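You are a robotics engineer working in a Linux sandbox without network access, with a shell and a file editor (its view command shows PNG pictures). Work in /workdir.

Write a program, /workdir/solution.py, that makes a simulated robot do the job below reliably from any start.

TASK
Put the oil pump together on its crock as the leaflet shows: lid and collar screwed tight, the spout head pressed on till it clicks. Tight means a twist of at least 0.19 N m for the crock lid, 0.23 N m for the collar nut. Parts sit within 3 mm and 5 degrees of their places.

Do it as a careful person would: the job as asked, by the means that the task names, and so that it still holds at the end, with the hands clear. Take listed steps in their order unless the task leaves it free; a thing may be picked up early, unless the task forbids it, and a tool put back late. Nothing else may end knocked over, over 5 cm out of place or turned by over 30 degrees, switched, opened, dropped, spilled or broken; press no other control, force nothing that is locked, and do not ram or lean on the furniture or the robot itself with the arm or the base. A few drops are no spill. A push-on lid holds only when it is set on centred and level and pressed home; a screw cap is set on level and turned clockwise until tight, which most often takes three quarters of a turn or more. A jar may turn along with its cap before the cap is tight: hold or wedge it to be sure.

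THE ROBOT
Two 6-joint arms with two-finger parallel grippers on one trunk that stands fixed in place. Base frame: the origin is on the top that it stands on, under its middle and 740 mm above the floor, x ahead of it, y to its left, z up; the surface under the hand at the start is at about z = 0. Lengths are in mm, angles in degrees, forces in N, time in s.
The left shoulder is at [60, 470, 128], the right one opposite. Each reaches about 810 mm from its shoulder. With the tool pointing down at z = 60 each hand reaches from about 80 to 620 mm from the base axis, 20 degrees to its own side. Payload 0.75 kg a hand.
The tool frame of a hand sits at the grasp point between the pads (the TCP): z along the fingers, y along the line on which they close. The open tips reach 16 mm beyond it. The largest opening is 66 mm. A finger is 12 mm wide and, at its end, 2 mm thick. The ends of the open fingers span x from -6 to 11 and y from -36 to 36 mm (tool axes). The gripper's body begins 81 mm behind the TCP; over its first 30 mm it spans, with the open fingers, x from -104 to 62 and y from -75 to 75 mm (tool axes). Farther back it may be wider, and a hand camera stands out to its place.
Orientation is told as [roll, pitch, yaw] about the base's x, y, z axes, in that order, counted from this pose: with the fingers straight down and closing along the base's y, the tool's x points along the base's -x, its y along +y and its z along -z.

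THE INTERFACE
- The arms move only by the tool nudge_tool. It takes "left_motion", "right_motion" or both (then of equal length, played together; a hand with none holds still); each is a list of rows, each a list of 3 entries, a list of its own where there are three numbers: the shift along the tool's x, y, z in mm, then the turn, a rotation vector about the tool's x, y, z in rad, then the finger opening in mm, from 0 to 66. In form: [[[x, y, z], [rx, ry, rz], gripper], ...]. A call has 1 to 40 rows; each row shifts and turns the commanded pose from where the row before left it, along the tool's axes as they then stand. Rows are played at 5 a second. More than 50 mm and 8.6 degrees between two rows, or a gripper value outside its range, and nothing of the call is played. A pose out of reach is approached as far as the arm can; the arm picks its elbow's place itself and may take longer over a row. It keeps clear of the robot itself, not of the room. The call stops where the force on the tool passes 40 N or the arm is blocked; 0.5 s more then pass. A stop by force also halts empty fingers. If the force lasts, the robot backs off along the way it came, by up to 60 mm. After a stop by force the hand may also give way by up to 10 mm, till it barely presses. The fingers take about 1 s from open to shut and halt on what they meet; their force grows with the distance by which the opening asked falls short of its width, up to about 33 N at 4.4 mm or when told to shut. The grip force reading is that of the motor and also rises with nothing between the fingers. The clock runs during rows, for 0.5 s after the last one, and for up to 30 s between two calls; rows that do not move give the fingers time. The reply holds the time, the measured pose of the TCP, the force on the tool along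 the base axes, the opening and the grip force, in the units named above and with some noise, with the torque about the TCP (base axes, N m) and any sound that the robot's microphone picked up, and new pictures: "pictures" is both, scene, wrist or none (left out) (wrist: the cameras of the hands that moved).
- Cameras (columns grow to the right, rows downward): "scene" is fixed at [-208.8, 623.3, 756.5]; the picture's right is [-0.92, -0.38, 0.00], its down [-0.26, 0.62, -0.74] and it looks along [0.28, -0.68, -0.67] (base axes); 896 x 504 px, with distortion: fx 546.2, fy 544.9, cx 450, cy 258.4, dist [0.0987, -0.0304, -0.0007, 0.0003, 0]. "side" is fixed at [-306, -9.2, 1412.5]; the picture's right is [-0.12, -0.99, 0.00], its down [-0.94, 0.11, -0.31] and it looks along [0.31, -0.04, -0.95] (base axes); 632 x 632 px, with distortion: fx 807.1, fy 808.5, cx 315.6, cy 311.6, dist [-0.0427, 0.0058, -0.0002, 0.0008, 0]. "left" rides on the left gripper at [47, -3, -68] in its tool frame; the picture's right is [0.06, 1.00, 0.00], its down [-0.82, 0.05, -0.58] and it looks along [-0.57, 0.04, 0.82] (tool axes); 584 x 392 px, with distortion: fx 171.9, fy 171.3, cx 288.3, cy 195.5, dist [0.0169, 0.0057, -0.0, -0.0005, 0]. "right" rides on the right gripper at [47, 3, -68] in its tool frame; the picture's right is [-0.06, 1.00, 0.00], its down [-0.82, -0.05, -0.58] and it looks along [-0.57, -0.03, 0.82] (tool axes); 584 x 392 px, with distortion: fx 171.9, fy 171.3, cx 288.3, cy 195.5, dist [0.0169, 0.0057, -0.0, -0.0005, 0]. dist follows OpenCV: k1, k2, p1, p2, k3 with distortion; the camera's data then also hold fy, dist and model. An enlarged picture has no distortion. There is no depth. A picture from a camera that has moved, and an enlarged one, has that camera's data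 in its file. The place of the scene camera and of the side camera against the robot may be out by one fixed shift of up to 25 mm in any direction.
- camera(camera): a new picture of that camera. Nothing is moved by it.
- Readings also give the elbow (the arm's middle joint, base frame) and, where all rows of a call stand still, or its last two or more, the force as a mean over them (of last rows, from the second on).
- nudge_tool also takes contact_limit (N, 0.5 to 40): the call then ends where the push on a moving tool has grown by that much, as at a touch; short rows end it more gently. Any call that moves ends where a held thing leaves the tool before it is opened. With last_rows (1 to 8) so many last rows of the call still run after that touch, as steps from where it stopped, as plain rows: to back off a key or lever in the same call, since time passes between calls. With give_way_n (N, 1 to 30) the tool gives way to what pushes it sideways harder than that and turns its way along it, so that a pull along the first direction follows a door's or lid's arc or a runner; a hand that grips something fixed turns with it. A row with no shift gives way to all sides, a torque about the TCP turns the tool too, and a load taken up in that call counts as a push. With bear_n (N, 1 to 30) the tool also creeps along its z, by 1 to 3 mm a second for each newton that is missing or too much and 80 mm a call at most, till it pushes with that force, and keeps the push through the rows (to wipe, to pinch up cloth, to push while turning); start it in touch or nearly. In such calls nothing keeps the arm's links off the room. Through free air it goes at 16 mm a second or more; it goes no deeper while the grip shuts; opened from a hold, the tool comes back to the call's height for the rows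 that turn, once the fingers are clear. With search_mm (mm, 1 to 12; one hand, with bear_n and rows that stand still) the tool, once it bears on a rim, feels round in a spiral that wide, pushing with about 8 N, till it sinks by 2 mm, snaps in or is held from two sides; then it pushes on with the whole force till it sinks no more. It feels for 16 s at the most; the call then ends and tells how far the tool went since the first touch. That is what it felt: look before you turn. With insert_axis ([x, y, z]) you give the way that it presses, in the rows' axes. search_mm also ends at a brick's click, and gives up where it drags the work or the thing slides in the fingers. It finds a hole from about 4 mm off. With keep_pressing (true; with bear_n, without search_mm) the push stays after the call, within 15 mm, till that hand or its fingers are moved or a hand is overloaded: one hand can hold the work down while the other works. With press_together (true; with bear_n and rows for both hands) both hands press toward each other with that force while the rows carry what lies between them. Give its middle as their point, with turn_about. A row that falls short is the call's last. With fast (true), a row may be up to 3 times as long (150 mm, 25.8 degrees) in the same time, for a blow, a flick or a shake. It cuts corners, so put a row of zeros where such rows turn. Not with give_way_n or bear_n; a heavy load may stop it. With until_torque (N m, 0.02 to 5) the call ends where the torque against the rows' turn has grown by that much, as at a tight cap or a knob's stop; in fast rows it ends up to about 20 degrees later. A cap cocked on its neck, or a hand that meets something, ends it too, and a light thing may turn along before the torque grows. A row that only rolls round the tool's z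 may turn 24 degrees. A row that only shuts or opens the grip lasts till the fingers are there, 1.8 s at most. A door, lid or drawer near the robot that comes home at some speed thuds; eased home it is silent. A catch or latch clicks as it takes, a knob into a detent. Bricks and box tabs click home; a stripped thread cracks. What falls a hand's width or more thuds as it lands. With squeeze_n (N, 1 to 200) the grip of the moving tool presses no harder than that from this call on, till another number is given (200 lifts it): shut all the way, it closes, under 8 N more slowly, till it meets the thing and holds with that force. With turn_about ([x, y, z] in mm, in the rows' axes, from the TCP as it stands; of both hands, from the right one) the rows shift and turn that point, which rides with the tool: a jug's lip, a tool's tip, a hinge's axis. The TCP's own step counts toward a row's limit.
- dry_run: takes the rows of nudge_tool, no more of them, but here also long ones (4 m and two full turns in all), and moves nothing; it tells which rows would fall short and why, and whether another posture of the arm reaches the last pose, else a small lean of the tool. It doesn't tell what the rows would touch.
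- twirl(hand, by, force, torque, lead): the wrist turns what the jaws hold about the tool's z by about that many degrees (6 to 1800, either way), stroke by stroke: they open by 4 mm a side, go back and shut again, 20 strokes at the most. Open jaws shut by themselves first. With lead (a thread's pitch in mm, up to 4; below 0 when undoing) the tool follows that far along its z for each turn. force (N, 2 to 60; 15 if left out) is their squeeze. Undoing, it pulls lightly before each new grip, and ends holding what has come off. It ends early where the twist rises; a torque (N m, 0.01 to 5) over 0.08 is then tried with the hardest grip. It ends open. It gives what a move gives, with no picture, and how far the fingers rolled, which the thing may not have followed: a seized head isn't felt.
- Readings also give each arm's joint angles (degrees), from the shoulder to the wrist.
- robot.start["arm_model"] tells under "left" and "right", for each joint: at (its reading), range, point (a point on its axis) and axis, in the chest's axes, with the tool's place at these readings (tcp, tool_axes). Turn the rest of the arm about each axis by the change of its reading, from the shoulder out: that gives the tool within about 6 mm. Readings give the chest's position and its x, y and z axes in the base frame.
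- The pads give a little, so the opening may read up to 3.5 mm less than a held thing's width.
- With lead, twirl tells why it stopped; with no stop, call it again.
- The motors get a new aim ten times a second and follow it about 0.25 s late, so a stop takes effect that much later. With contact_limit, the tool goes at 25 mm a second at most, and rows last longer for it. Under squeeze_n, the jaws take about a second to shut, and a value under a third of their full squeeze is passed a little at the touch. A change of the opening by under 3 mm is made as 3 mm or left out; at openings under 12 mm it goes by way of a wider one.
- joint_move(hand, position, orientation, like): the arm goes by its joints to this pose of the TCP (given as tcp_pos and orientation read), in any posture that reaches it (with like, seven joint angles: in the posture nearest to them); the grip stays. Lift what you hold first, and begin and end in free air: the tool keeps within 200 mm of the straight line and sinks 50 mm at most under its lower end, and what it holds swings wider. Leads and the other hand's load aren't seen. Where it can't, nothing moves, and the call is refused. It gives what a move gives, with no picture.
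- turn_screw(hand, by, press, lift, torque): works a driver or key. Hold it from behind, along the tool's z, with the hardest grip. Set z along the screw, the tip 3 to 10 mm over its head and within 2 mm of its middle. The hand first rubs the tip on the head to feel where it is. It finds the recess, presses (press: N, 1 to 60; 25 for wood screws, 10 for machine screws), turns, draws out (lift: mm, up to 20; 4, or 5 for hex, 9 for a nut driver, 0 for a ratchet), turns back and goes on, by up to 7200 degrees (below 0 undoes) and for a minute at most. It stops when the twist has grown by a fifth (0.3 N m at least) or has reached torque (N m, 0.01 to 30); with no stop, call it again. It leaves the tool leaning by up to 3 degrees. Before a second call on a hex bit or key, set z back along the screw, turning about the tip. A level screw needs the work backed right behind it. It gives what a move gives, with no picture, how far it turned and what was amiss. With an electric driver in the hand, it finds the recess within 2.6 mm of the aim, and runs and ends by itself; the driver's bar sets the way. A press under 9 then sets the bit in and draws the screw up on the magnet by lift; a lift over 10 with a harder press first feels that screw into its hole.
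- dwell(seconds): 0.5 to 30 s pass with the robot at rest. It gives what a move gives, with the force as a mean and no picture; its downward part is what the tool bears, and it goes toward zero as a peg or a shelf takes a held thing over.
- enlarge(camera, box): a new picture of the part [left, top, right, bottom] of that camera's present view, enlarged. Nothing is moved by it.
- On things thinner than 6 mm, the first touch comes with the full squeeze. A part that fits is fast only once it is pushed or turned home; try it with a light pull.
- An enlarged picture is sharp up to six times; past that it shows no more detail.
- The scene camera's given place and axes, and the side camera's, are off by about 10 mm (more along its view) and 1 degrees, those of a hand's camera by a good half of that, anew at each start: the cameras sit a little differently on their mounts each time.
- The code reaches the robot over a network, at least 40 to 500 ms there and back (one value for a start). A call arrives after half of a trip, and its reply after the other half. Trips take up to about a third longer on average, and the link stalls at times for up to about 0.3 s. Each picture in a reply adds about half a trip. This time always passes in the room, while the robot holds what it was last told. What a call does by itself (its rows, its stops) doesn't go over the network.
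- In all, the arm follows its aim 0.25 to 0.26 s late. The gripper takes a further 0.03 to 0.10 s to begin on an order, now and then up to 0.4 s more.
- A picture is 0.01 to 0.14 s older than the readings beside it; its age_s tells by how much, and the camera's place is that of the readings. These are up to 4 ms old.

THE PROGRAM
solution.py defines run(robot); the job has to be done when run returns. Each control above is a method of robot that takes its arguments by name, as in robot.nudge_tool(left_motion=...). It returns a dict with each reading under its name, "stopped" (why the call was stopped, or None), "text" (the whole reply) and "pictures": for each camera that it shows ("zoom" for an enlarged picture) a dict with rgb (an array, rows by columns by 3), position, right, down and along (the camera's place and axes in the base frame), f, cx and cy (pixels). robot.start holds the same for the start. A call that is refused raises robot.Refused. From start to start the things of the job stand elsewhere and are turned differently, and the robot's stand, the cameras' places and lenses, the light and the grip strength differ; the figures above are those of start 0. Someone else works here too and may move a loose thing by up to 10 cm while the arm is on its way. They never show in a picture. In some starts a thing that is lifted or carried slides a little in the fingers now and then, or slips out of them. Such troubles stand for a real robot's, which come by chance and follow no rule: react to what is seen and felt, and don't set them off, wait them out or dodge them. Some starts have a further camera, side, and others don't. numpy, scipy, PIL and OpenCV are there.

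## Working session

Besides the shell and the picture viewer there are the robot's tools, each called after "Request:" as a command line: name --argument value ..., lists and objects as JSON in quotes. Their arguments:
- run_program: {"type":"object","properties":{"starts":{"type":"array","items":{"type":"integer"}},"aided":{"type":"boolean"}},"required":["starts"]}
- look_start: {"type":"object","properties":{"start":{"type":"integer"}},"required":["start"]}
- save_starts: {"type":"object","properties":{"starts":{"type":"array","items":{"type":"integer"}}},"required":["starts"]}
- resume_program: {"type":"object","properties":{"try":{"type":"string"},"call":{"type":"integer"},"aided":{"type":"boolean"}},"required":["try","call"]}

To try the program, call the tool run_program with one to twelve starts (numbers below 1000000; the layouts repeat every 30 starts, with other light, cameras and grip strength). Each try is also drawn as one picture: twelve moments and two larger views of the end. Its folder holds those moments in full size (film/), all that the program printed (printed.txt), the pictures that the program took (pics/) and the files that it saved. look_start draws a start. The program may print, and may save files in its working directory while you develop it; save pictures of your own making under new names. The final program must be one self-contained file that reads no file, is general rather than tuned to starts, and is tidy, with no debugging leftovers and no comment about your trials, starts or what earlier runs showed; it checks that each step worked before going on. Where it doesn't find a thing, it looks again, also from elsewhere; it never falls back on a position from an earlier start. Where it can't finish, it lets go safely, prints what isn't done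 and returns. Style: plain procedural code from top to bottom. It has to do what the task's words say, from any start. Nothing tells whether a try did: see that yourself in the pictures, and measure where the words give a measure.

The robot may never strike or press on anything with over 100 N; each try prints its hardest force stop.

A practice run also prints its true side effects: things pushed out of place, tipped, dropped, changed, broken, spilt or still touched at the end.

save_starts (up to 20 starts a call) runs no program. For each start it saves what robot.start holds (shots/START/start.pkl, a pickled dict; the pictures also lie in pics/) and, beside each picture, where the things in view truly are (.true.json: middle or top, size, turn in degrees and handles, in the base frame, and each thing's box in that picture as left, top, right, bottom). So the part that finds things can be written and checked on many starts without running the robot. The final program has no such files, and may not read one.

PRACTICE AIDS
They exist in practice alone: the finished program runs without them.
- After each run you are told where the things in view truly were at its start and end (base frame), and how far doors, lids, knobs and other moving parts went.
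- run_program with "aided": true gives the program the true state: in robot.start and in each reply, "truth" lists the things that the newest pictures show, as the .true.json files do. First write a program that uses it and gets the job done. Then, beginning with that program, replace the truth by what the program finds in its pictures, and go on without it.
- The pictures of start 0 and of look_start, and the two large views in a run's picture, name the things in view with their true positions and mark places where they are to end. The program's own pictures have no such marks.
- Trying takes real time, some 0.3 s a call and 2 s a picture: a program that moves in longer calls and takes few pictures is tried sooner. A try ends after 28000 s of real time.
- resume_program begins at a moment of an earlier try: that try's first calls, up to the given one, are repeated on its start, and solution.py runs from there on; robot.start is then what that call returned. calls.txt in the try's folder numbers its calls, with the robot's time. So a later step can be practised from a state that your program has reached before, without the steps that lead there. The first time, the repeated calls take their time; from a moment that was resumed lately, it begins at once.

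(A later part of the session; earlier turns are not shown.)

View /workdir/v/a.png

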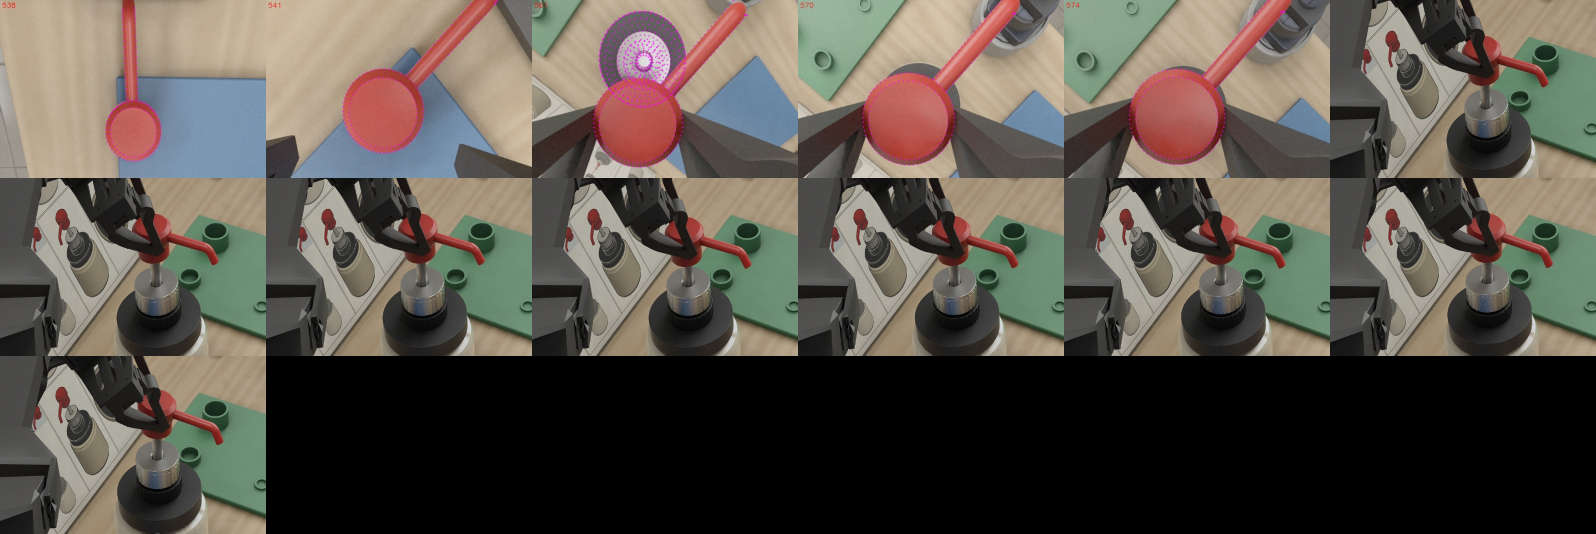

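```bash
cd /workdir && wc -l src/*.py && cat src/a_geo.py src/b_view.py
```

```text
  152 src/a_geo.py
  296 src/b_view.py
  115 src/c_shapes.py
   73 src/d_calib.py
  124 src/d_find.py
  161 src/e_move.py
  115 src/f_look.py
  124 src/g_plan.py
  265 src/h_job.py
 1425 total
import cv2
import numpy as np
from scipy.spatial.transform import Rotation

UP = np.array([0.0, 0.0, 1.0])
SIDE = {"left": 1, "right": -1}
OTHER = {"left": "right", "right": "left"}


# ---------------------------------------------------------------- geometry

def unit(v):
    return np.asarray(v, float) / (np.linalg.norm(v, axis=-1, keepdims=True) + 1e-12)


def angle(a, b):
    return np.degrees(np.arccos(np.clip(unit(a) @ unit(b), -1, 1)))


def heading(degrees):
    return np.array([np.cos(np.radians(degrees)), np.sin(np.radians(degrees)), 0.0])


def bearing(v):
    return np.degrees(np.arctan2(v[1], v[0]))


def wrap(degrees):
    return (degrees + 180) % 360 - 180


def frame(position=(0, 0, 0), rotation=None):
    pose = np.eye(4)
    pose[:3, 3] = position
    if rotation is not None:
        pose[:3, :3] = rotation
    return pose


def turn(vector):
    """The rotation matrix of a rotation vector in degrees."""
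    return cv2.Rodrigues(np.radians(np.asarray(vector, float)))[0]


def turn_of(rotation):
    return np.degrees(Rotation.from_matrix(rotation).as_rotvec())


def turn_onto(a, b):
    """The shortest rotation that takes direction a to direction b."""
    return turn(unit(np.cross(a, b)) * angle(a, b))


def step(six):
    """A pose from a rotation vector and a shift."""
    return frame(six[3:6], turn(six[:3]))


def step_of(pose):
    return np.r_[turn_of(pose[:3, :3]), pose[:3, 3]]


def inverse(pose):
    return frame(-pose[:3, :3].T @ pose[:3, 3], pose[:3, :3].T)


def carry(pose, points):
    return np.asarray(points, float) @ pose[:3, :3].T + pose[:3, 3]


def shifted(pose, shift):
    return frame(shift) @ pose


def pointing(z, x):
    """Axes with the given z, and with x as near to the given one as can be."""
    z = unit(z)
    y = unit(np.cross(z, x))
    return np.c_[np.cross(y, z), y, z]


def tool_down(position, yaw, lean=0.0):
    """A tool pose with the fingers down, turned by yaw; lean tips them toward the camera's side."""
    return frame(position, turn([0, 0, yaw]) @ turn([0, 180 + lean, 0]))


# ---------------------------------------------------------------- arm kinematics

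def make_arm(start, hand):
    """The state of one arm: its geometry, its calibration and what it was last told."""
    model = start["arm_model"][hand]
    points = np.array(model["point"], float)
    upper, fore = points[3] - points[1], points[5] - points[3]
    picture = start["pictures"][hand]
    arm = {"name": hand, "side": SIDE[hand], "grip": 66.0, "load": None, "cast": np.zeros(3, np.float32),
           "shoulder": points[1] + start["chest position"],
           "links": np.linalg.norm([upper, fore, model["tcp"] - points[5]], axis=1),
           "crook": angle(upper, UP) * np.sign(upper[:2] @ fore[:2]) - model["at"][1],
           "limits": np.array(model["range"], float)[[0, 1, 3, 4, 5, 6]],
           "lag": np.zeros(6), "offsets": np.zeros(6), "mount_error": np.zeros(6), "bias": np.zeros(3)}
    arm["lens"] = {"focal": picture["f"], "centre": np.array([picture["cx"], picture["cy"]]), "dist": None,
                   "size": np.array(picture["rgb"].shape[1::-1])}
    note_readings(arm, start)
    camera = camera_pose(picture)
    arm["mount"] = frame([47.2, -2.85 * SIDE[hand], -68.1], arm["read"][:3, :3].T @ camera[:3, :3])
    arm["bias"] = arm["read"][:3, 3] - (camera @ inverse(arm["mount"]))[:3, 3]
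    note_readings(arm, start)
    return arm


def note_readings(arm, reply):
    hand = arm["name"]
    rotation = Rotation.from_euler("xyz", reply[hand + "_orientation"], degrees=True).as_matrix()
    arm["read"] = frame(reply[hand + "_tcp_pos"] - arm["bias"], rotation @ turn([0, 180, 0]))
    arm["joints"] = joints_for(arm, arm["read"], np.array(reply[hand + "_joint angles"])[[0, 1, 3, 4, 5, 6]])
    arm["width"] = reply[hand + "_gripper_width"]
    arm["force"] = np.array(reply[hand + "_force"], float)


def arm_points(arm, joints):
    """The elbow, the wrist and the tool's pose at these joint angles."""
    mirror = -arm["side"]
    upper, fore, hand = arm["links"]
    base = turn([0, 0, mirror * joints[0]])
    forearm = base @ turn([0, joints[1] + joints[2], 0])
    elbow = arm["shoulder"] + upper * (base @ turn([0, joints[1] + arm["crook"], 0]))[:, 2]
    wrist = elbow + fore * forearm[:, 2]
    tool = forearm @ turn([0, 0, mirror * joints[3]]) @ turn([0, joints[4], 0]) @ turn([0, 0, mirror * joints[5]])
    return elbow, wrist, frame(wrist + hand * tool[:, 2], tool)


def joints_for(arm, pose, near=None):
    """The joint angles for a tool pose, with the wrist bent down unless near says otherwise."""
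    mirror = -arm["side"]
    upper, fore, hand = arm["links"]
    wrist = pose[:3, 3] - hand * pose[:3, 2] - arm["shoulder"]
    reach = np.linalg.norm(wrist)
    corner = np.degrees(np.arccos(np.clip([(upper ** 2 + reach ** 2 - fore ** 2) / (2 * upper * reach),
                                           (reach ** 2 - upper ** 2 - fore ** 2) / (2 * upper * fore)], -1, 1)))
    lift = angle(wrist, UP) - corner[0] - arm["crook"]
    bend = corner[1] + arm["crook"]
    rest = (turn([0, 0, bearing(wrist)]) @ turn([0, lift + bend, 0])).T @ pose[:3, :3]
    joints = np.array([mirror * bearing(wrist), lift, bend, mirror * bearing(rest[:, 2]), angle(rest[:, 2], UP),
                       mirror * bearing([-rest[2, 0], rest[2, 1]])])
    if near is not None and abs(wrap(joints[3] - near[3])) > 90:
        joints[3:] = wrap(joints[3] + 180), -joints[4], wrap(joints[5] + 180)
    return joints


def true_tool(arm, joints=None):
    """Where the tool truly is at these readings of the joints."""
    return arm_points(arm, (arm["joints"] if joints is None else joints) + arm["offsets"])[2]


# ---------------------------------------------------------------- pictures

def camera_pose(picture):
    return frame(picture["position"], pointing(picture["along"], picture["right"]))


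def make_view(picture, arm=None):
    """A picture with its lens and, from a hand's camera, the arm's state when it was taken."""
    view = {"log": np.log(picture["rgb"].astype(np.float32) + 15), "given": camera_pose(picture), "maps": {},
            "focal": np.array([picture["f"], picture.get("fy", picture["f"])], float),
            "centre": np.array([picture["cx"], picture["cy"]], float), "dist": picture.get("dist"),
            "arm": arm, "width": None, "slack": np.zeros(6)}
    if arm is not None:
        view["joints"] = joints_for(arm, view["given"] @ inverse(arm["mount"]), arm["joints"])
        view["width"] = arm["width"]
    return view


def camera_on_tool(arm):
    return arm["mount"] @ step(arm["mount_error"])


def eye_pose(view):
    """The calibrated pose of a view's camera."""
    if view["arm"] is None:
        return view["given"] @ step(view["slack"])
    return true_tool(view["arm"], view["joints"] + view["slack"]) @ camera_on_tool(view["arm"])


def project(view, points):
    """The pixels of points that are given in the camera's frame."""
    xy = points[..., :2] / np.maximum(points[..., 2:], 1.0)
    if view["dist"] is not None:
        k1, k2, p1, p2, k3 = view["dist"]
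        x, y = xy[..., 0], xy[..., 1]
        r2 = np.minimum(x * x + y * y, 2.0 if view["arm"] is None else 5.0)
        xy = xy * (1 + r2 * (k1 + r2 * (k2 + r2 * k3)))[..., None] + np.stack(
            [2 * p1 * x * y + p2 * (r2 + 2 * x * x), p1 * (r2 + 2 * y * y) + 2 * p2 * x * y], -1)
    return xy * view["focal"] + view["centre"]


def sample(image, pixels):
    """The image at these pixels; zero outside it."""
    pixels = np.clip(pixels, -9, 9999).astype(np.float32)
    count = pixels.size // 2
    grid = np.pad(pixels.reshape(-1, 2), ((0, 256 - count % 256), (0, 0))).reshape(-1, 256, 2)
    values = cv2.remap(image, grid, None, cv2.INTER_LINEAR).reshape((-1,) + image.shape[2:])
    return values[:count].reshape(pixels.shape[:-1] + image.shape[2:])


def ramp(values, low, high):
    return np.clip((values - low) / (high - low), 0, 1).astype(np.float32)


def free_map(view):
    """1 where the picture shows the room, 0 where the hand's own fingers are."""
    free = np.ones(view["log"].shape[:2], np.uint8)
    if view["width"] is not None:
        tool = inverse(camera_on_tool(view["arm"]))
        for sign in (-1, 1):
            corners = (FINGER + [0, view["width"] / 2, 0]) * [1, sign, 1]
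            pixels = project(dict(view, dist=None), carry(tool, corners))
            cv2.fillConvexPoly(free, cv2.convexHull(np.clip(pixels, -9000, 9000).astype(np.int32)), 0)
    return cv2.erode(free, np.ones((7, 7)), borderValue=0).astype(np.float32)


def colour_map(view, kind):
    """How much each pixel looks like the given kind of surface, from 0 to 1."""
    red, green, blue = np.moveaxis(layer(view, "log", 0.8) - view["arm"]["cast"], -1, 0)
    if kind == "green":
        return ramp(green - red, -0.15, 0.3) * ramp(green - blue, -0.05, 0.1)
    if kind == "blue":
        return ramp(blue - red, -0.25, 0.45) * ramp(blue - green, -0.15, 0.05)
    if kind == "red":
        return ramp(red - green, 0.35, 0.7)
    if kind == "grey":
        return ramp(np.abs(red - blue) + np.abs(2 * green - red - blue), 0.32, 0.08)
    return (np.float32(5.6) - np.maximum(np.maximum(red, green), blue)) / 2


def grain_map(view):
    """The direction and the strength of the edge at each pixel, as the three entries of a tensor."""
    dx, dy = (cv2.Sobel(layer(view, "log", 0.8), -1, *order) / 8 for order in ((1, 0), (0, 1)))
    tensor = np.stack([dx * dx, dx * dy, dy * dy], -1).sum(2)
    return tensor * (layer(view, "free") / (tensor[..., 0] + tensor[..., 2] + 0.05 ** 2))[..., None]


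def layer(view, kind, blur=0.0):
    """A map that is derived from a picture, kept for further use."""
    key = (kind, round(blur, 1))
    if key not in view["maps"]:
        if blur > 0:
            view["maps"][key] = cv2.GaussianBlur(layer(view, kind), (0, 0), key[1])
        elif kind == "log":
            return view["log"]
        else:
            view["maps"][key] = free_map(view) if kind == "free" else grain_map(view) if kind == "grain" else colour_map(view, kind)
    return view["maps"][key]


# ---------------------------------------------------------------- outlines of the things

def lathe(profile, faint=()):
    """A solid of revolution from its section (radius, height); the circles in faint show no edge."""
    profile = np.array(profile, float)
    inside = np.zeros((int(profile[:, 1].max() * 4) + 9, int(profile[:, 0].max() * 4) + 5), np.uint8)
    cv2.fillPoly(inside, [np.round((profile + [0, 1]) * 64).astype(np.int32)], 1, shift=4)
    inside = cv2.erode(inside, np.ones((3, 3), np.uint8), borderType=cv2.BORDER_REPLICATE) > 0
    drums = [(max(r0, r1), z0, z1) for (r0, z0), (r1, z1) in zip(profile, profile[1:]) if z1 > z0]
    return {"kind": "lathe", "profile": profile, "faint": faint, "inside": inside, "drums": drums, "cue": "log",
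            "bounds": profile.max(0), "size": float(np.hypot(2 * profile[:, 0].max(), profile[:, 1].max()))}


def hidden_by(shape, points, eye):
    """Which points lie behind or in a solid of revolution; all in the solid's frame."""
    way = unit(eye - points)
    nearest = np.maximum(-((points - [0, 0, shape["profile"][:, 1].max() / 2]) * way).sum(1) - shape["size"] / 2, 0)
    distance = nearest[:, None] + np.r_[np.arange(0.8, 6, 0.8), np.arange(6, shape["size"], 2.0)]
    ray = points[:, None] + way[:, None] * distance[..., None]
    rows, columns = shape["inside"].shape
    row = np.clip((ray[..., 2] * 4 + 4.5).astype(int), 0, rows - 1)
    column = np.clip((np.hypot(ray[..., 0], ray[..., 1]) * 4 + 0.5).astype(int), 0, columns - 1)
    return shape["inside"][row, column].any(1)


def lathe_outline(shape, eye, gap):
    """The circles and the flanks of a solid of revolution that can be seen from the eye."""
    profile, points, tangents = shape["profile"], [], []
    for index, (radius, height) in enumerate(profile):
        if radius > 0 and index not in shape["faint"]:
            around = np.linspace(0, 2 * np.pi, max(16, int(2 * np.pi * radius / gap)), endpoint=False)
            points.append(np.c_[radius * np.cos(around), radius * np.sin(around), height + 0 * around])
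            tangents.append(np.c_[-np.sin(around), np.cos(around), 0 * around])
    for (r0, z0), (r1, z1) in zip(profile[:-1], profile[1:]):
        if z1 - z0 < 2:
            continue
        cosine = (r0 + (r1 - r0) / (z1 - z0) * (eye[2] - z0)) / (np.hypot(eye[0], eye[1]) + 1e-6)
        if abs(cosine) < 1:
            count = max(1, int((z1 - z0) / gap * np.hypot(*unit(eye - [0, 0, z0])[:2])))
            for sign in (-1, 1):
                out = heading(bearing(eye) + sign * np.degrees(np.arccos(cosine)))
                along = (r1 - r0) * out + (z1 - z0) * UP
                points.append(r0 * out + z0 * UP + np.outer((np.arange(count) + 0.5) / count, along))
                tangents.append(np.tile(unit(along), (count, 1)))
    points, tangents = np.vstack(points), np.vstack(tangents)
    seen = ~hidden_by(shape, points, eye)
    return points[seen], tangents[seen]


def board_outline(shape, eye, gap):
    """A board's outline against the table, counterclockwise; its edges are rounded."""
    points, tangents = [], []
    for index in range(4):
        out, along = heading(90 * index), heading(90 * index + 90)
        half, length = shape["half"][index % 2] - BOARD_ROUNDING, shape["half"][1 - index % 2] - 6
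        height = BOARD_ROUNDING if eye @ out > half else BOARD_TOP - BOARD_ROUNDING
        middle = half * out + height * UP
        middle = middle + BOARD_ROUNDING * unit(np.cross(along, eye - middle))
        steps = np.arange(-length, length, 2 * gap)
        points.append(middle + np.outer(steps, along))
        tangents.append(np.tile(along, (len(steps), 1)))
    return np.vstack(points), np.vstack(tangents)


def along_lines(lines, gap):
    """Points and directions along straight lines, each given by its two ends."""
    counts = [max(1, int(np.linalg.norm(end - begin) / gap)) for begin, end in lines]
    return (np.vstack([begin + np.outer((np.arange(n) + 0.5) / n, end - begin) for (begin, end), n in zip(lines, counts)]),
            np.vstack([np.tile(unit(end - begin), (n, 1)) for (begin, end), n in zip(lines, counts)]))


def finger_outline(shape, gap):
    """The edges of both fingers that the hand's camera sees against the room, counterclockwise."""
    corners = FINGER + [0, shape["width"] / 2, 0]
    chain = np.array([0.6 * corners[2] + 0.4 * corners[6], corners[2], corners[0], corners[1],
                      0.6 * corners[1] + 0.4 * corners[5]])
    mirrored = chain[::-1] * [1, -1, 1]
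    return along_lines(list(zip(chain[:-1], chain[1:])) + list(zip(mirrored[:-1], mirrored[1:])), gap)


def leaflet_outline(shape, gap):
    """The foot of the leaflet's face and the lower part of its sides."""
    left, right = np.array([[0, shape["half"], 0], [0, -shape["half"], 0.0]])
    return along_lines([(left + 0.4 * shape["rise"], left), (left, right), (right, right + 0.4 * shape["rise"])], gap)


def ball_outline(shape, eye, gap):
    """The rim of the disc in which the ball mirrors the room; outside it the ball mirrors the table."""
    axes = pointing(eye - shape["mirror"][1] * UP, [1, 0.1, 0])
    rim = np.array([heading(degrees) for degrees in range(0, 360, 12)])
    return shape["mirror"][1] * UP + shape["mirror"][0] * rim @ axes.T, np.cross(UP, rim) @ axes.T


def tube_outline(shape, eye, gap):
    """The flanks of the spout's tube."""
    lines = []
    for begin, end in zip(shape["tube"][:-1], shape["tube"][1:]):
        aside = shape["bore"] * unit(np.cross(end - begin, eye - begin))
        lines += [(begin + aside, end + aside), (end - aside, begin - aside)]
    points, tangents = along_lines(lines, gap)
    seen = ~hidden_by(shape, points, eye)
    return points[seen], tangents[seen]


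def outline(shape, eye, gap):
    """Points on a thing's visible edges and the edges' directions, in the thing's frame."""
    if shape["kind"] == "board":
        return board_outline(shape, eye, gap)
    if shape["kind"] == "fingers":
        return finger_outline(shape, gap)
    if shape["kind"] == "leaflet":
        return leaflet_outline(shape, gap)
    if shape["kind"] == "ball":
        return ball_outline(shape, eye, gap)
    parts = [lathe_outline(shape, eye, gap)] + ([tube_outline(shape, eye, gap)] if "tube" in shape else [])
    return np.vstack([part[0] for part in parts]), np.vstack([part[1] for part in parts])


# ---------------------------------------------------------------- fitting outlines to pictures

def edge_profiles(view, shape, seen_at, reach, hiders=()):
    """The edge strength across a thing's outline, as far as reach (mm) to either side of it."""
    eye = inverse(seen_at)[:3, 3]
    pixel = np.linalg.norm(eye) / view["focal"][0]
    points, tangents = outline(shape, eye, max(1.0, 4 * pixel, reach / 3))
    local = carry(seen_at, points)
    pixels = project(view, local)
    keep = (local[:, 2] > 15) & (sample(layer(view, "free"), pixels) > 0.99)
    for other, other_at in hiders:
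        keep[keep] = ~hidden_by(other, carry(inverse(other_at), local[keep]), inverse(other_at)[:3, 3])
    if keep.sum() < 6:
        return None
    points, tangents, local, pixels = points[keep], tangents[keep], local[keep], pixels[keep]
    motion = np.stack([project(view, local + 0.1 * axis) - pixels for axis in seen_at[:3, :3].T], 1) * 10
    along = unit(np.einsum("nk,nkj->nj", tangents, motion))
    across = np.c_[-along[:, 1], along[:, 0]]
    pull = np.einsum("nkj,nj->nk", motion, across)
    scale = np.median(np.linalg.norm(pull, axis=1))
    spacing = max(0.5, max(reach * scale, 3.0) / 12)
    offsets = np.arange(-25, 26) * spacing
    image = layer(view, shape["cue"], 2 ** np.round(np.log2(max(spacing, 1.0))) * 0.8)
    lines = pixels[:, None] + across[:, None] * offsets[:, None]
    values = sum(sample(image, lines + shift * along[:, None]) for shift in (-1.7, 0, 1.7)) / 3
    change = values[:, 2:] - values[:, :-2]
    strength = np.linalg.norm(change, axis=2) if change.ndim == 3 else np.maximum(-0.3 * change, 0)
    strength *= sample(layer(view, "free"), lines)[:, 1:-1] > 0.99
    before, peak, after = strength[:, :-2], strength[:, 1:-1], strength[:, 2:]
    is_peak = (peak > before) & (peak >= after) & (before > 0) & (after > 0)
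    places = offsets[2:-2] + spacing * 0.5 * (before - after) / np.minimum(before - 2 * peak + after, -1e-9) * is_peak
    return {"jacobian": np.c_[np.radians(np.cross(points, pull)), pull], "places": places, "pixels": pixels,
            "worth": is_peak * peak ** 2 / (peak ** 2 + 0.035 ** 2), "spread": max(reach * scale, 1.2),
            "noise": max(0.5, 0.15 * scale, 0.2 * reach * scale), "points": points, "across": across}


def nearest_edges(edges, moved, spread):
    """For each outline point, the place and the weight of the edge that suits it best."""
    weights = edges["worth"] * np.exp(-0.5 * ((edges["places"] - moved[:, None]) / spread) ** 2)
    rows, best = np.arange(len(moved)), weights.argmax(1)
    return edges["places"][rows, best], weights[rows, best]


def fit_edges(pairs, place, deviations, reaches, values=None):
    """Finds the values with which the things' outlines lie on the pictures' edges.

    pairs lists (view, shape, hiders), and place(values) gives each shape's pose in its view's
    camera. The values are drawn toward zero by their standard deviations. Returns the values
    and, for each pair, the share of the outline that found an edge and the count of its points."""
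    deviations = np.asarray(deviations, float)
    values = np.zeros(len(deviations)) if values is None else values.copy()
    for reach in reaches:
        poses = place(values)
        back = [inverse(pose) for pose in poses]
        slopes = np.zeros((len(pairs), 6, len(values)))
        for index in range(len(values)):
            moved = np.array(back) @ np.array(place(values + 1e-3 * (np.arange(len(values)) == index)))
            slopes[:, :3, index] = np.degrees(moved[:, [2, 0, 1], [1, 2, 0]]) * 1e3
            slopes[:, 3:, index] = moved[:, :3, 3] * 1e3
        found = [edge_profiles(view, shape, pose, reach * shape.get("closeness", 1), hiders)
                 for (view, shape, hiders), pose in zip(pairs, poses)]
        change, support = np.zeros(len(values)), np.zeros((len(pairs), 2))
        for narrowing in (1.0, 0.85, 0.7, 0.6, 0.5, 0.5):
            matrix, vector = np.diag(deviations ** -2), -values / deviations ** 2
            for index, (edges, slope) in enumerate(zip(found, slopes)):
                if edges is not None:
                    jacobian = edges["jacobian"]
                    places, weights = nearest_edges(edges, jacobian @ (slope @ change), edges["spread"] * narrowing)
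                    support[index] = weights.mean(), len(weights)
                    weighted = jacobian.T * weights / edges["noise"] ** 2
                    matrix += slope.T @ (weighted @ jacobian) @ slope
                    vector += slope.T @ (weighted @ places)
            change = np.linalg.solve(matrix, vector)
        values += change
    place(values)
    return values, support
```

```bash
cd /workdir && cat src/c_shapes.py src/d_calib.py src/d_find.py
```

```text
# ---------------------------------------------------------------- the things and the gripper

BOARD_TOP, BOARD_ROUNDING = 8.0, 1.5
FINGER = np.array([[8.5, 0, 16], [-1.4, 0, 16], [8.5, 1.56, 16], [-1.4, 1.56, 16],
                   [22.7, 0, -55], [-14, 0, -55], [22.7, 33.1, -55], [-14, 33.1, -55]])
SHAPES = {
    "blue": {"kind": "board", "half": (130, 100), "cue": "blue", "colour": (-0.25, 0.01, 0.24), "holders": []},
    "green": {"kind": "board", "half": (120, 90), "cue": "green", "colour": (-0.15, 0.18, -0.03),
              "holders": [(-50, -40, 16.5, 20), (65, 45, 16.5, 18), (-50, 45, 10.5, 11), (65, -40, 20.5, 30)]},
    "leaflet": {"kind": "leaflet", "half": 210, "rise": np.array([134.0, 0, 265]), "depth": 193, "cue": "log",
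                "bounds": (60, 0)},
    "crock": lathe([(0, 0), (54, 0), (54, 3), (58, 5), (58, 82), (55.2, 89.2), (45.8, 92.8), (46.2, 106), (44.2, 108),
                    (40, 108), (39, 89.5), (50, 80), (50, 10), (0, 10)], (1, 2, 11, 12)),
    "lid": lathe([(47, 0), (51, 0), (51.3, 14.4), (50.9, 17.5), (27.2, 18), (26.9, 33), (20.5, 32.5), (20.6, 44.9),
                  (19.6, 46), (17.4, 46), (17.7, 36), (17, 12), (47, 12)], (0, 11, 12)),
    "collar": lathe([(21, 0), (25.2, 0), (25.2, 22.5), (8.2, 22.5), (6.6, 20.7), (6.6, 18.7), (21, 18)], (0, 6)),
    "barrel": lathe([(0, 0), (12.6, 0), (15.6, 4), (15.6, 112.5), (20, 112.5), (20, 120), (13.7, 120), (12.4, 116),
                     (12.4, 10), (0, 10)], (8,)),
    "rod": lathe([(0, 0), (12, 0), (12, 14), (6, 14), (6, 92), (4.5, 95), (0, 95)], (1,)),
    "spring": lathe([(9.9, 1), (11.5, 1), (11.5, 51), (9.9, 51)], (0,)),
    "ball": dict(lathe([(0, 0), (6.4, 2.6), (9, 9), (6.4, 15.4), (0, 18)]), kind="ball", cue="grey", mirror=(6.5, 12)),
    "spout": dict(lathe([(0, 0), (17.7, 0), (17.7, 13.8), (22, 20), (22, 29), (18, 33), (0, 33)]),
                  tube=np.array([[22, 0, 24], [69.7, 0, 24], [79.4, 0, 9.2]]), bore=4.3),
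}

# The parts in the leaflet's order: the height at which each ends up, what it goes into or over, and how far it must
# have gone past the top of that before it is let go.
STEPS = {"lid": (94, "crock", 3.5), "barrel": (28, "lid", 8), "ball": (31, "barrel", -9), "spring": (52, "barrel", 7),
         "rod": (104, "barrel", 7), "collar": (131, "rod", 56), "spout": (185, "rod", 3)}
TWIST = {"lid": 0.19, "collar": 0.23}
SQUEEZE = {"lid": 200, "barrel": 22, "ball": 12, "spring": 20, "rod": 25, "collar": 200, "spout": 200}
ON_BLUE, ON_GREEN = ("spout", "lid", "collar"), ("barrel", "rod", "spring", "ball")
SPOUT_YAW = 180
HOVER = 7

# The ways in which a thing may rest: its roll, its pitch, the height of its middle and the yaws worth trying.
ALL_ROUND = range(0, 360, 10)
RESTS = {
    "leaflet": [(0, 0, 0, range(-30, 31, 2))],
    "crock": [(0, 0, 54, [0])],
    "lid": [(0, 0, 23, [0])],
    "collar": [(0, 0, 11, [0])],
    "ball": [(0, 0, 9, [0])],
    "barrel": [(0, 0, 60, [0]), (0, 88, 15, ALL_ROUND)],
    "rod": [(0, 0, 47.5, [0]), (0, 94, 9, ALL_ROUND)],
    "spring": [(0, 0, 25.5, [0]), (0, 90, 11.5, range(0, 180, 10))],
    "spout": [(0, 0, 16.5, ALL_ROUND), (80, 0, 20, ALL_ROUND), (-80, 0, 20, ALL_ROUND)],
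}


def middle_of(name):
    return frame(SHAPES[name]["bounds"][1] / 2 * UP)


def centre_of(name, pose):
    return (pose @ middle_of(name))[:3, 3]


def top_of(name, pose):
    return carry(pose, SHAPES[name]["bounds"][1] * UP)


def is_lying(pose):
    return pose[2, 2] < 0.8


def end_for_end(name):
    return middle_of(name) @ step([180, 0, 0, 0, 0, 0]) @ inverse(middle_of(name))


def around(name, pose, margin=0):
    """Points that enclose a thing with a margin."""
    radius, height = SHAPES[name]["bounds"]
    ring = np.array([(radius + margin) * heading(degrees) for degrees in range(0, 360, 30)])
    return carry(pose, np.vstack([ring, ring + height * UP] + [SHAPES[name].get("tube", ring)]))


def off_drum(points, radius, bottom, top):
    """The distance of points from an upright cylinder; below zero inside it."""
    out = np.hypot(points[..., 0], points[..., 1]) - radius
    over = np.maximum(points[..., 2] - top, bottom - points[..., 2])
    return np.hypot(np.maximum(out, 0), np.maximum(over, 0)) + np.minimum(np.maximum(out, over), 0)


def off_line(points, begin, end):
    share = np.clip((points - begin) @ (end - begin) / np.sum((end - begin) ** 2), 0, 1)
    return np.linalg.norm(points - begin - share[..., None] * (end - begin), axis=-1)


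def off_thing(points, name, pose):
    """The distance of points from a thing."""
    shape, local = SHAPES[name], carry(inverse(pose), points)
    x, y, z = np.moveaxis(local, -1, 0)
    if shape["kind"] == "board":
        gaps = [np.maximum(np.maximum(abs(x) - shape["half"][0], abs(y) - shape["half"][1]), z - BOARD_TOP)]
        gaps += [off_drum(local - [hx, hy, 0], radius, 0, top) for hx, hy, radius, top in shape["holders"]]
    elif shape["kind"] == "leaflet":
        front = local @ unit(np.cross(shape["rise"], [0, 1, 0]))
        gaps = [np.max([front, abs(y) - shape["half"], x - shape["depth"], z - shape["rise"][2]], 0)]
    else:
        gaps = [off_drum(local, *drum) for drum in shape["drums"]]
    if "tube" in shape:
        gaps += [off_line(local, *ends) - shape["bore"] for ends in zip(shape["tube"], shape["tube"][1:])]
    return np.min(gaps, 0)


def off_robot(points, spread=0):
    """The distance of points from the camera mast and the arms' bases, these made wider by spread."""
    gaps = [off_drum(points, 50, 0, 60), off_line(points, np.zeros(3), np.array([-330.0, 0, 1200])) - 30]
    for side in (-1, 1):
        local = points - [60, 470 * side, 0]
        gaps += [off_drum(local, 100 + spread, 0, 42 + spread), off_drum(local, 52 + spread, 0, 120 + spread)]
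    return np.min(gaps, 0)


# ---------------------------------------------------------------- calibration

BOARD_OF = {"left": "blue", "right": "green"}


def views_of(views, hand):
    return [view for view in views if view["arm"]["name"] == hand]


def rough_board(views, name):
    """The place on the table where a board's colour fills its rectangle best."""
    xs, ys = np.arange(-200, 600, 5.0), np.arange(-650, 650, 5.0)
    colour = table_map(views, name, xs, ys, BOARD_TOP).real
    colour = (colour / (np.percentile(colour, 98) + 0.01) - 0.4).astype(np.float32)
    patch = np.stack(np.broadcast_arrays(np.arange(-165, 166, 5)[None], np.arange(-165, 166, 5)[:, None], 0), -1)
    best = (-np.inf, None)
    for yaw in range(-90, 90, 3):
        inside = (np.abs((patch @ turn([0, 0, yaw]))[..., :2]) < SHAPES[name]["half"]).all(-1)
        _, score, _, (column, row) = cv2.minMaxLoc(cv2.filter2D(colour, -1, np.float32(inside / inside.sum())))
        if score > best[0]:
            best = (score, frame([xs[column], ys[row], 0], turn([0, 0, yaw])))
    return best[1]


def finger_view(views):
    """The fingers against a plain ground: the brighter end of what each pixel showed in these views."""
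    view = dict(views[0], log=np.percentile([view["log"] for view in views], 70, axis=0).astype(np.float32))
    return dict(view, maps={}, width=None), {"kind": "fingers", "width": np.mean([view["width"] for view in views])}


def calibrate(world, views):
    """Finds each arm's joint offsets, its camera's seat and the boards from the survey's pictures."""
    arms = list(world["arms"].values())
    fingers = [finger_view(views_of(views, arm["name"])) for arm in arms]
    for arm, (view, shape) in zip(arms, fingers):
        def place_camera(values):
            arm["mount_error"] = values
            return [inverse(camera_on_tool(arm))]
        fit_edges([(view, dict(shape, cue="dark"), ())], place_camera, [0.4] * 3 + [5] * 3, [12, 8, 5, 3, 2, 1, 0.5])
    for view in views:
        view["maps"] = {}
    boards = {name: rough_board(views_of(views, hand), name) for hand, name in BOARD_OF.items()}

    def place(values):
        for arm, part in zip(arms, values[6:30].reshape(2, 12)):
            arm["offsets"], arm["mount_error"] = part[:6], part[6:]
        for (name, pose), (yaw, x, y) in zip(boards.items(), values[:6].reshape(2, 3)):
            world["things"][name] = pose @ step([0, 0, yaw, x, y, 0])
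        for view, slack in zip(views, values[30:].reshape(-1, 6)):
            view["slack"] = slack
        eyes = [inverse(eye_pose(view)) for view in views]
        return [eye @ world["things"][name] for eye in eyes for name in boards] + [inverse(camera_on_tool(arm)) for arm in arms]

    pairs = [(view, SHAPES[name], ()) for view in views for name in boards]
    pairs += [(view, dict(shape, cue="dark", closeness=0.1), ()) for view, shape in fingers]
    deviations = np.r_[[5, 30, 30] * 2, [0.5, 0.7, 0.7, 2.5, 1.5, 2.5, 0.5, 0.5, 0.5, 5, 5, 5] * 2]
    values = np.r_[np.zeros(6), np.ravel([(np.zeros(6), arm["mount_error"]) for arm in arms])]
    values, _ = fit_edges(pairs, place, deviations, [35, 28, 20, 12, 8, 5, 3, 2], values)
    deviations = np.r_[deviations, [0.1, 0.1, 0.1, 0.2, 0.2, 0.2] * len(views)]
    _, support = fit_edges(pairs, place, deviations, [2, 1.5, 1, 0.7], np.r_[values, np.zeros(6 * len(views))])
    return support


def balance_colours(world, views):
    """Finds the colour cast of each hand's camera from the board on its side."""
    for hand, name in BOARD_OF.items():
        spots = carry(world["things"][name], [(x, y, BOARD_TOP) for x in range(-90, 91, 30) for y in range(-60, 61, 30)])
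        colour = np.median(mean_over(views_of(views, hand), "log", spots), 0)
        world["arms"][hand]["cast"] = np.float32(colour - colour.mean() - SHAPES[name]["colour"])
    for view in views:
        view["maps"] = {}


# ---------------------------------------------------------------- finding things

CELL, STOREY = 2.0, 5.0


def refit(views, parts, about, deviations, reaches, hiders=()):
    """Fits things, given as (name, pose), to these views as one body; gives its move and the share of edges found.

    The deviations are those of a turn and a shift of the frame about."""
    pairs, seen_at = [], []
    for view in views:
        eye = inverse(eye_pose(view))
        for name, pose in parts:
            pairs.append((view, SHAPES[name], [(SHAPES[other], eye @ at) for other, at in [*parts, *hiders] if other != name]))
            seen_at.append((eye @ about, inverse(about) @ pose))
    values, support = fit_edges(pairs, lambda values: [eye @ step(values) @ pose for eye, pose in seen_at], deviations, reaches)
    return about @ step(values) @ inverse(about), support[:, 0] @ support[:, 1] / (support[:, 1].sum() + 5)


def mean_over(views, kind, points):
    """The mean of a layer at these points of the room, over the views that show them."""
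    total, count = 0, 0
    for view in views:
        local = carry(inverse(eye_pose(view)), points)
        pixels = project(view, local)
        seen = sample(layer(view, "free"), pixels) * (local[..., 2] > 20)
        if kind == "grain":
            uu, uv, vv = np.moveaxis(sample(layer(view, kind, 1.3), pixels), -1, 0)
            du, dv = (np.gradient(pixels[..., k], axis=1) + 1j * np.gradient(pixels[..., k], axis=0) for k in (0, 1))
            size = uu * abs(du) ** 2 + 2 * uv * (du * dv.conj()).real + vv * abs(dv) ** 2
            values = (uu * du * du + 2 * uv * du * dv + vv * dv * dv) / (size + 1e-6) * (uu + vv)
        else:
            values = sample(layer(view, kind), pixels)
        total, count = total + seen.T * values.T, count + seen.T
    return (total / (count + (0.7 if kind == "grain" else 0.01))).T


def table_map(views, kind, xs, ys, height):
    """A map from above at this height. In that of the grain, an edge is a complex number of twice its angle."""
    return mean_over(views, kind, np.stack(np.broadcast_arrays(xs[None], ys[:, None], height), -1)).astype(np.complex64)


def pattern(name, pose):
    """What a thing shows from above, as points with weights: its edges, and its colour against the ground around it."""
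    shape = SHAPES[name]
    local, tangents = outline(shape, carry(inverse(pose), pose[:3, 3] + 400 * UP), shape["bounds"][0] / 5)
    points, tangents = carry(pose, local), tangents @ pose[:3, :3].T
    turns = -(tangents[:, 0] - 1j * tangents[:, 1]) ** 2
    if shape["kind"] == "leaflet":
        outward = np.cross(tangents, np.cross(pose[:3, :3] @ shape["rise"], pose[:3, 1]))
        inner, outer = points - 10 * unit(outward), points + 10 * unit(outward)
    else:
        ways = np.array([heading(degrees) for degrees in range(0, 360, 20)])
        corners = points[(points @ ways.T).argmax(0)] + 7 * ways
        outer = np.vstack([corners + share * (np.roll(corners, 1, 0) - corners) for share in (0, 0.33, 0.67)])
        axis = np.where(np.hypot(local[:, :1], local[:, 1:2]) < shape["bounds"][0] + 1, local * UP, local * [1, 0, 1])
        inner = carry(pose, 0.6 * local + 0.4 * axis)[::3]
    colour = "red" if name == "spout" else "grey"
    return [("grain", points, turns / abs(turns).sum()), (colour, inner, np.full(len(inner), 0.4 / len(inner))),
            (colour, outer, np.full(len(outer), -0.4 / len(outer)))]


def off_others(world, points, name):
    """The distance of points from the robot and from all things but the boards and the named one."""
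    return np.min([off_robot(points)] + [off_thing(points, other, pose) for other, pose in world["things"].items()
                                         if other != name and SHAPES[other]["kind"] != "board"], 0)


def candidates(world, views, name, rest, near, reach, maps):
    """The two poses of one way of resting, within reach of a place on the table, that suit the views best."""
    roll, pitch, height, yaws = rest
    poses = [frame((ground + height) * UP, turn([0, 0, yaw]) @ turn([roll, pitch, 0])) @ inverse(middle_of(name))
             for yaw in yaws for ground in ([0] if name in ("leaflet", "crock") else [0, BOARD_TOP])]
    border, size = int((250 if name == "leaflet" else 100) / CELL), int(2 * reach / CELL)
    xs, ys = (near[k] - reach + CELL * np.arange(-border, size + border) for k in (0, 1))
    scores = np.zeros((len(poses), size, size), np.float32)
    for pose, score in zip(poses, scores):
        for kind, points, weights in pattern(name, pose):
            for (x, y, z), weight in zip(np.round(points / [CELL, CELL, STOREY]).astype(int), weights.astype(np.complex64)):
                if (kind, z, border) not in maps:
                    maps[kind, z, border] = table_map(views, kind, xs, ys, z * STOREY)
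                score += (weight * maps[kind, z, border][border + y:, border + x:][:size, :size]).real
    places = np.stack(np.broadcast_arrays(xs[None, border:-border], ys[border:-border, None], 0), -1)
    best = scores.max(0) - (off_others(world, places + height * UP, name) < 5) - remoteness(places, near)
    for _ in range(2):
        column, line = cv2.minMaxLoc(best)[3]
        cv2.circle(best, (column, line), 9, -9, -1)
        yield shifted(poses[scores[:, line, column].argmax()], places[line, column])


def remoteness(points, near):
    """What counts against a find that lies far from where the thing was looked for."""
    return np.maximum(np.linalg.norm((points - near)[..., :2], axis=-1) - 150, 0) / 1000


def ground_under(world, point):
    """The height of what a thing stands on at this place."""
    on_board = min(off_thing(np.r_[point[:2], 0], name, world["things"][name]) for name in BOARD_OF.values()) < 4.5
    return BOARD_TOP if on_board else 0.0


def fit_resting(world, views, name, pose, reaches):
    """Fits a thing that rests somewhere; gives a score and its pose. One that can only stand level is held to the ground."""
    if name == "leaflet":
        deviations = [0.01, 0.01, 3, 8, 8, 1]
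    elif name in ("lid", "collar", "spout") or is_lying(pose):
        deviations = [4, 4, 4, 5, 5, 2]
    else:
        deviations = [0.01, 0.01, 0.01, 5, 5, 0.1]
        pose = frame(np.r_[pose[:2, 3], 0 if name == "crock" else ground_under(world, pose[:3, 3])])
    change, support = refit(views, [(name, pose)], frame(centre_of(name, pose)), deviations, reaches)
    pose = change @ pose
    contrast = sum(mean_over(views, kind, points) @ weights for kind, points, weights in pattern(name, pose)[1:])
    return support + contrast, pose


def search(world, views, name, near, reach, maps):
    """The poses that a thing may have within reach of a place on the table, the likeliest first."""
    found = [fit_resting(world, views, name, pose, [8, 6, 6, 4, 4, 3, 2, 1.5])
             for rest in RESTS[name] for pose in candidates(world, views, name, rest, near, reach, maps)]
    found.sort(key=lambda entry: remoteness(entry[1][:3, 3], near) - entry[0])
    return [pose for _, pose in found]
```

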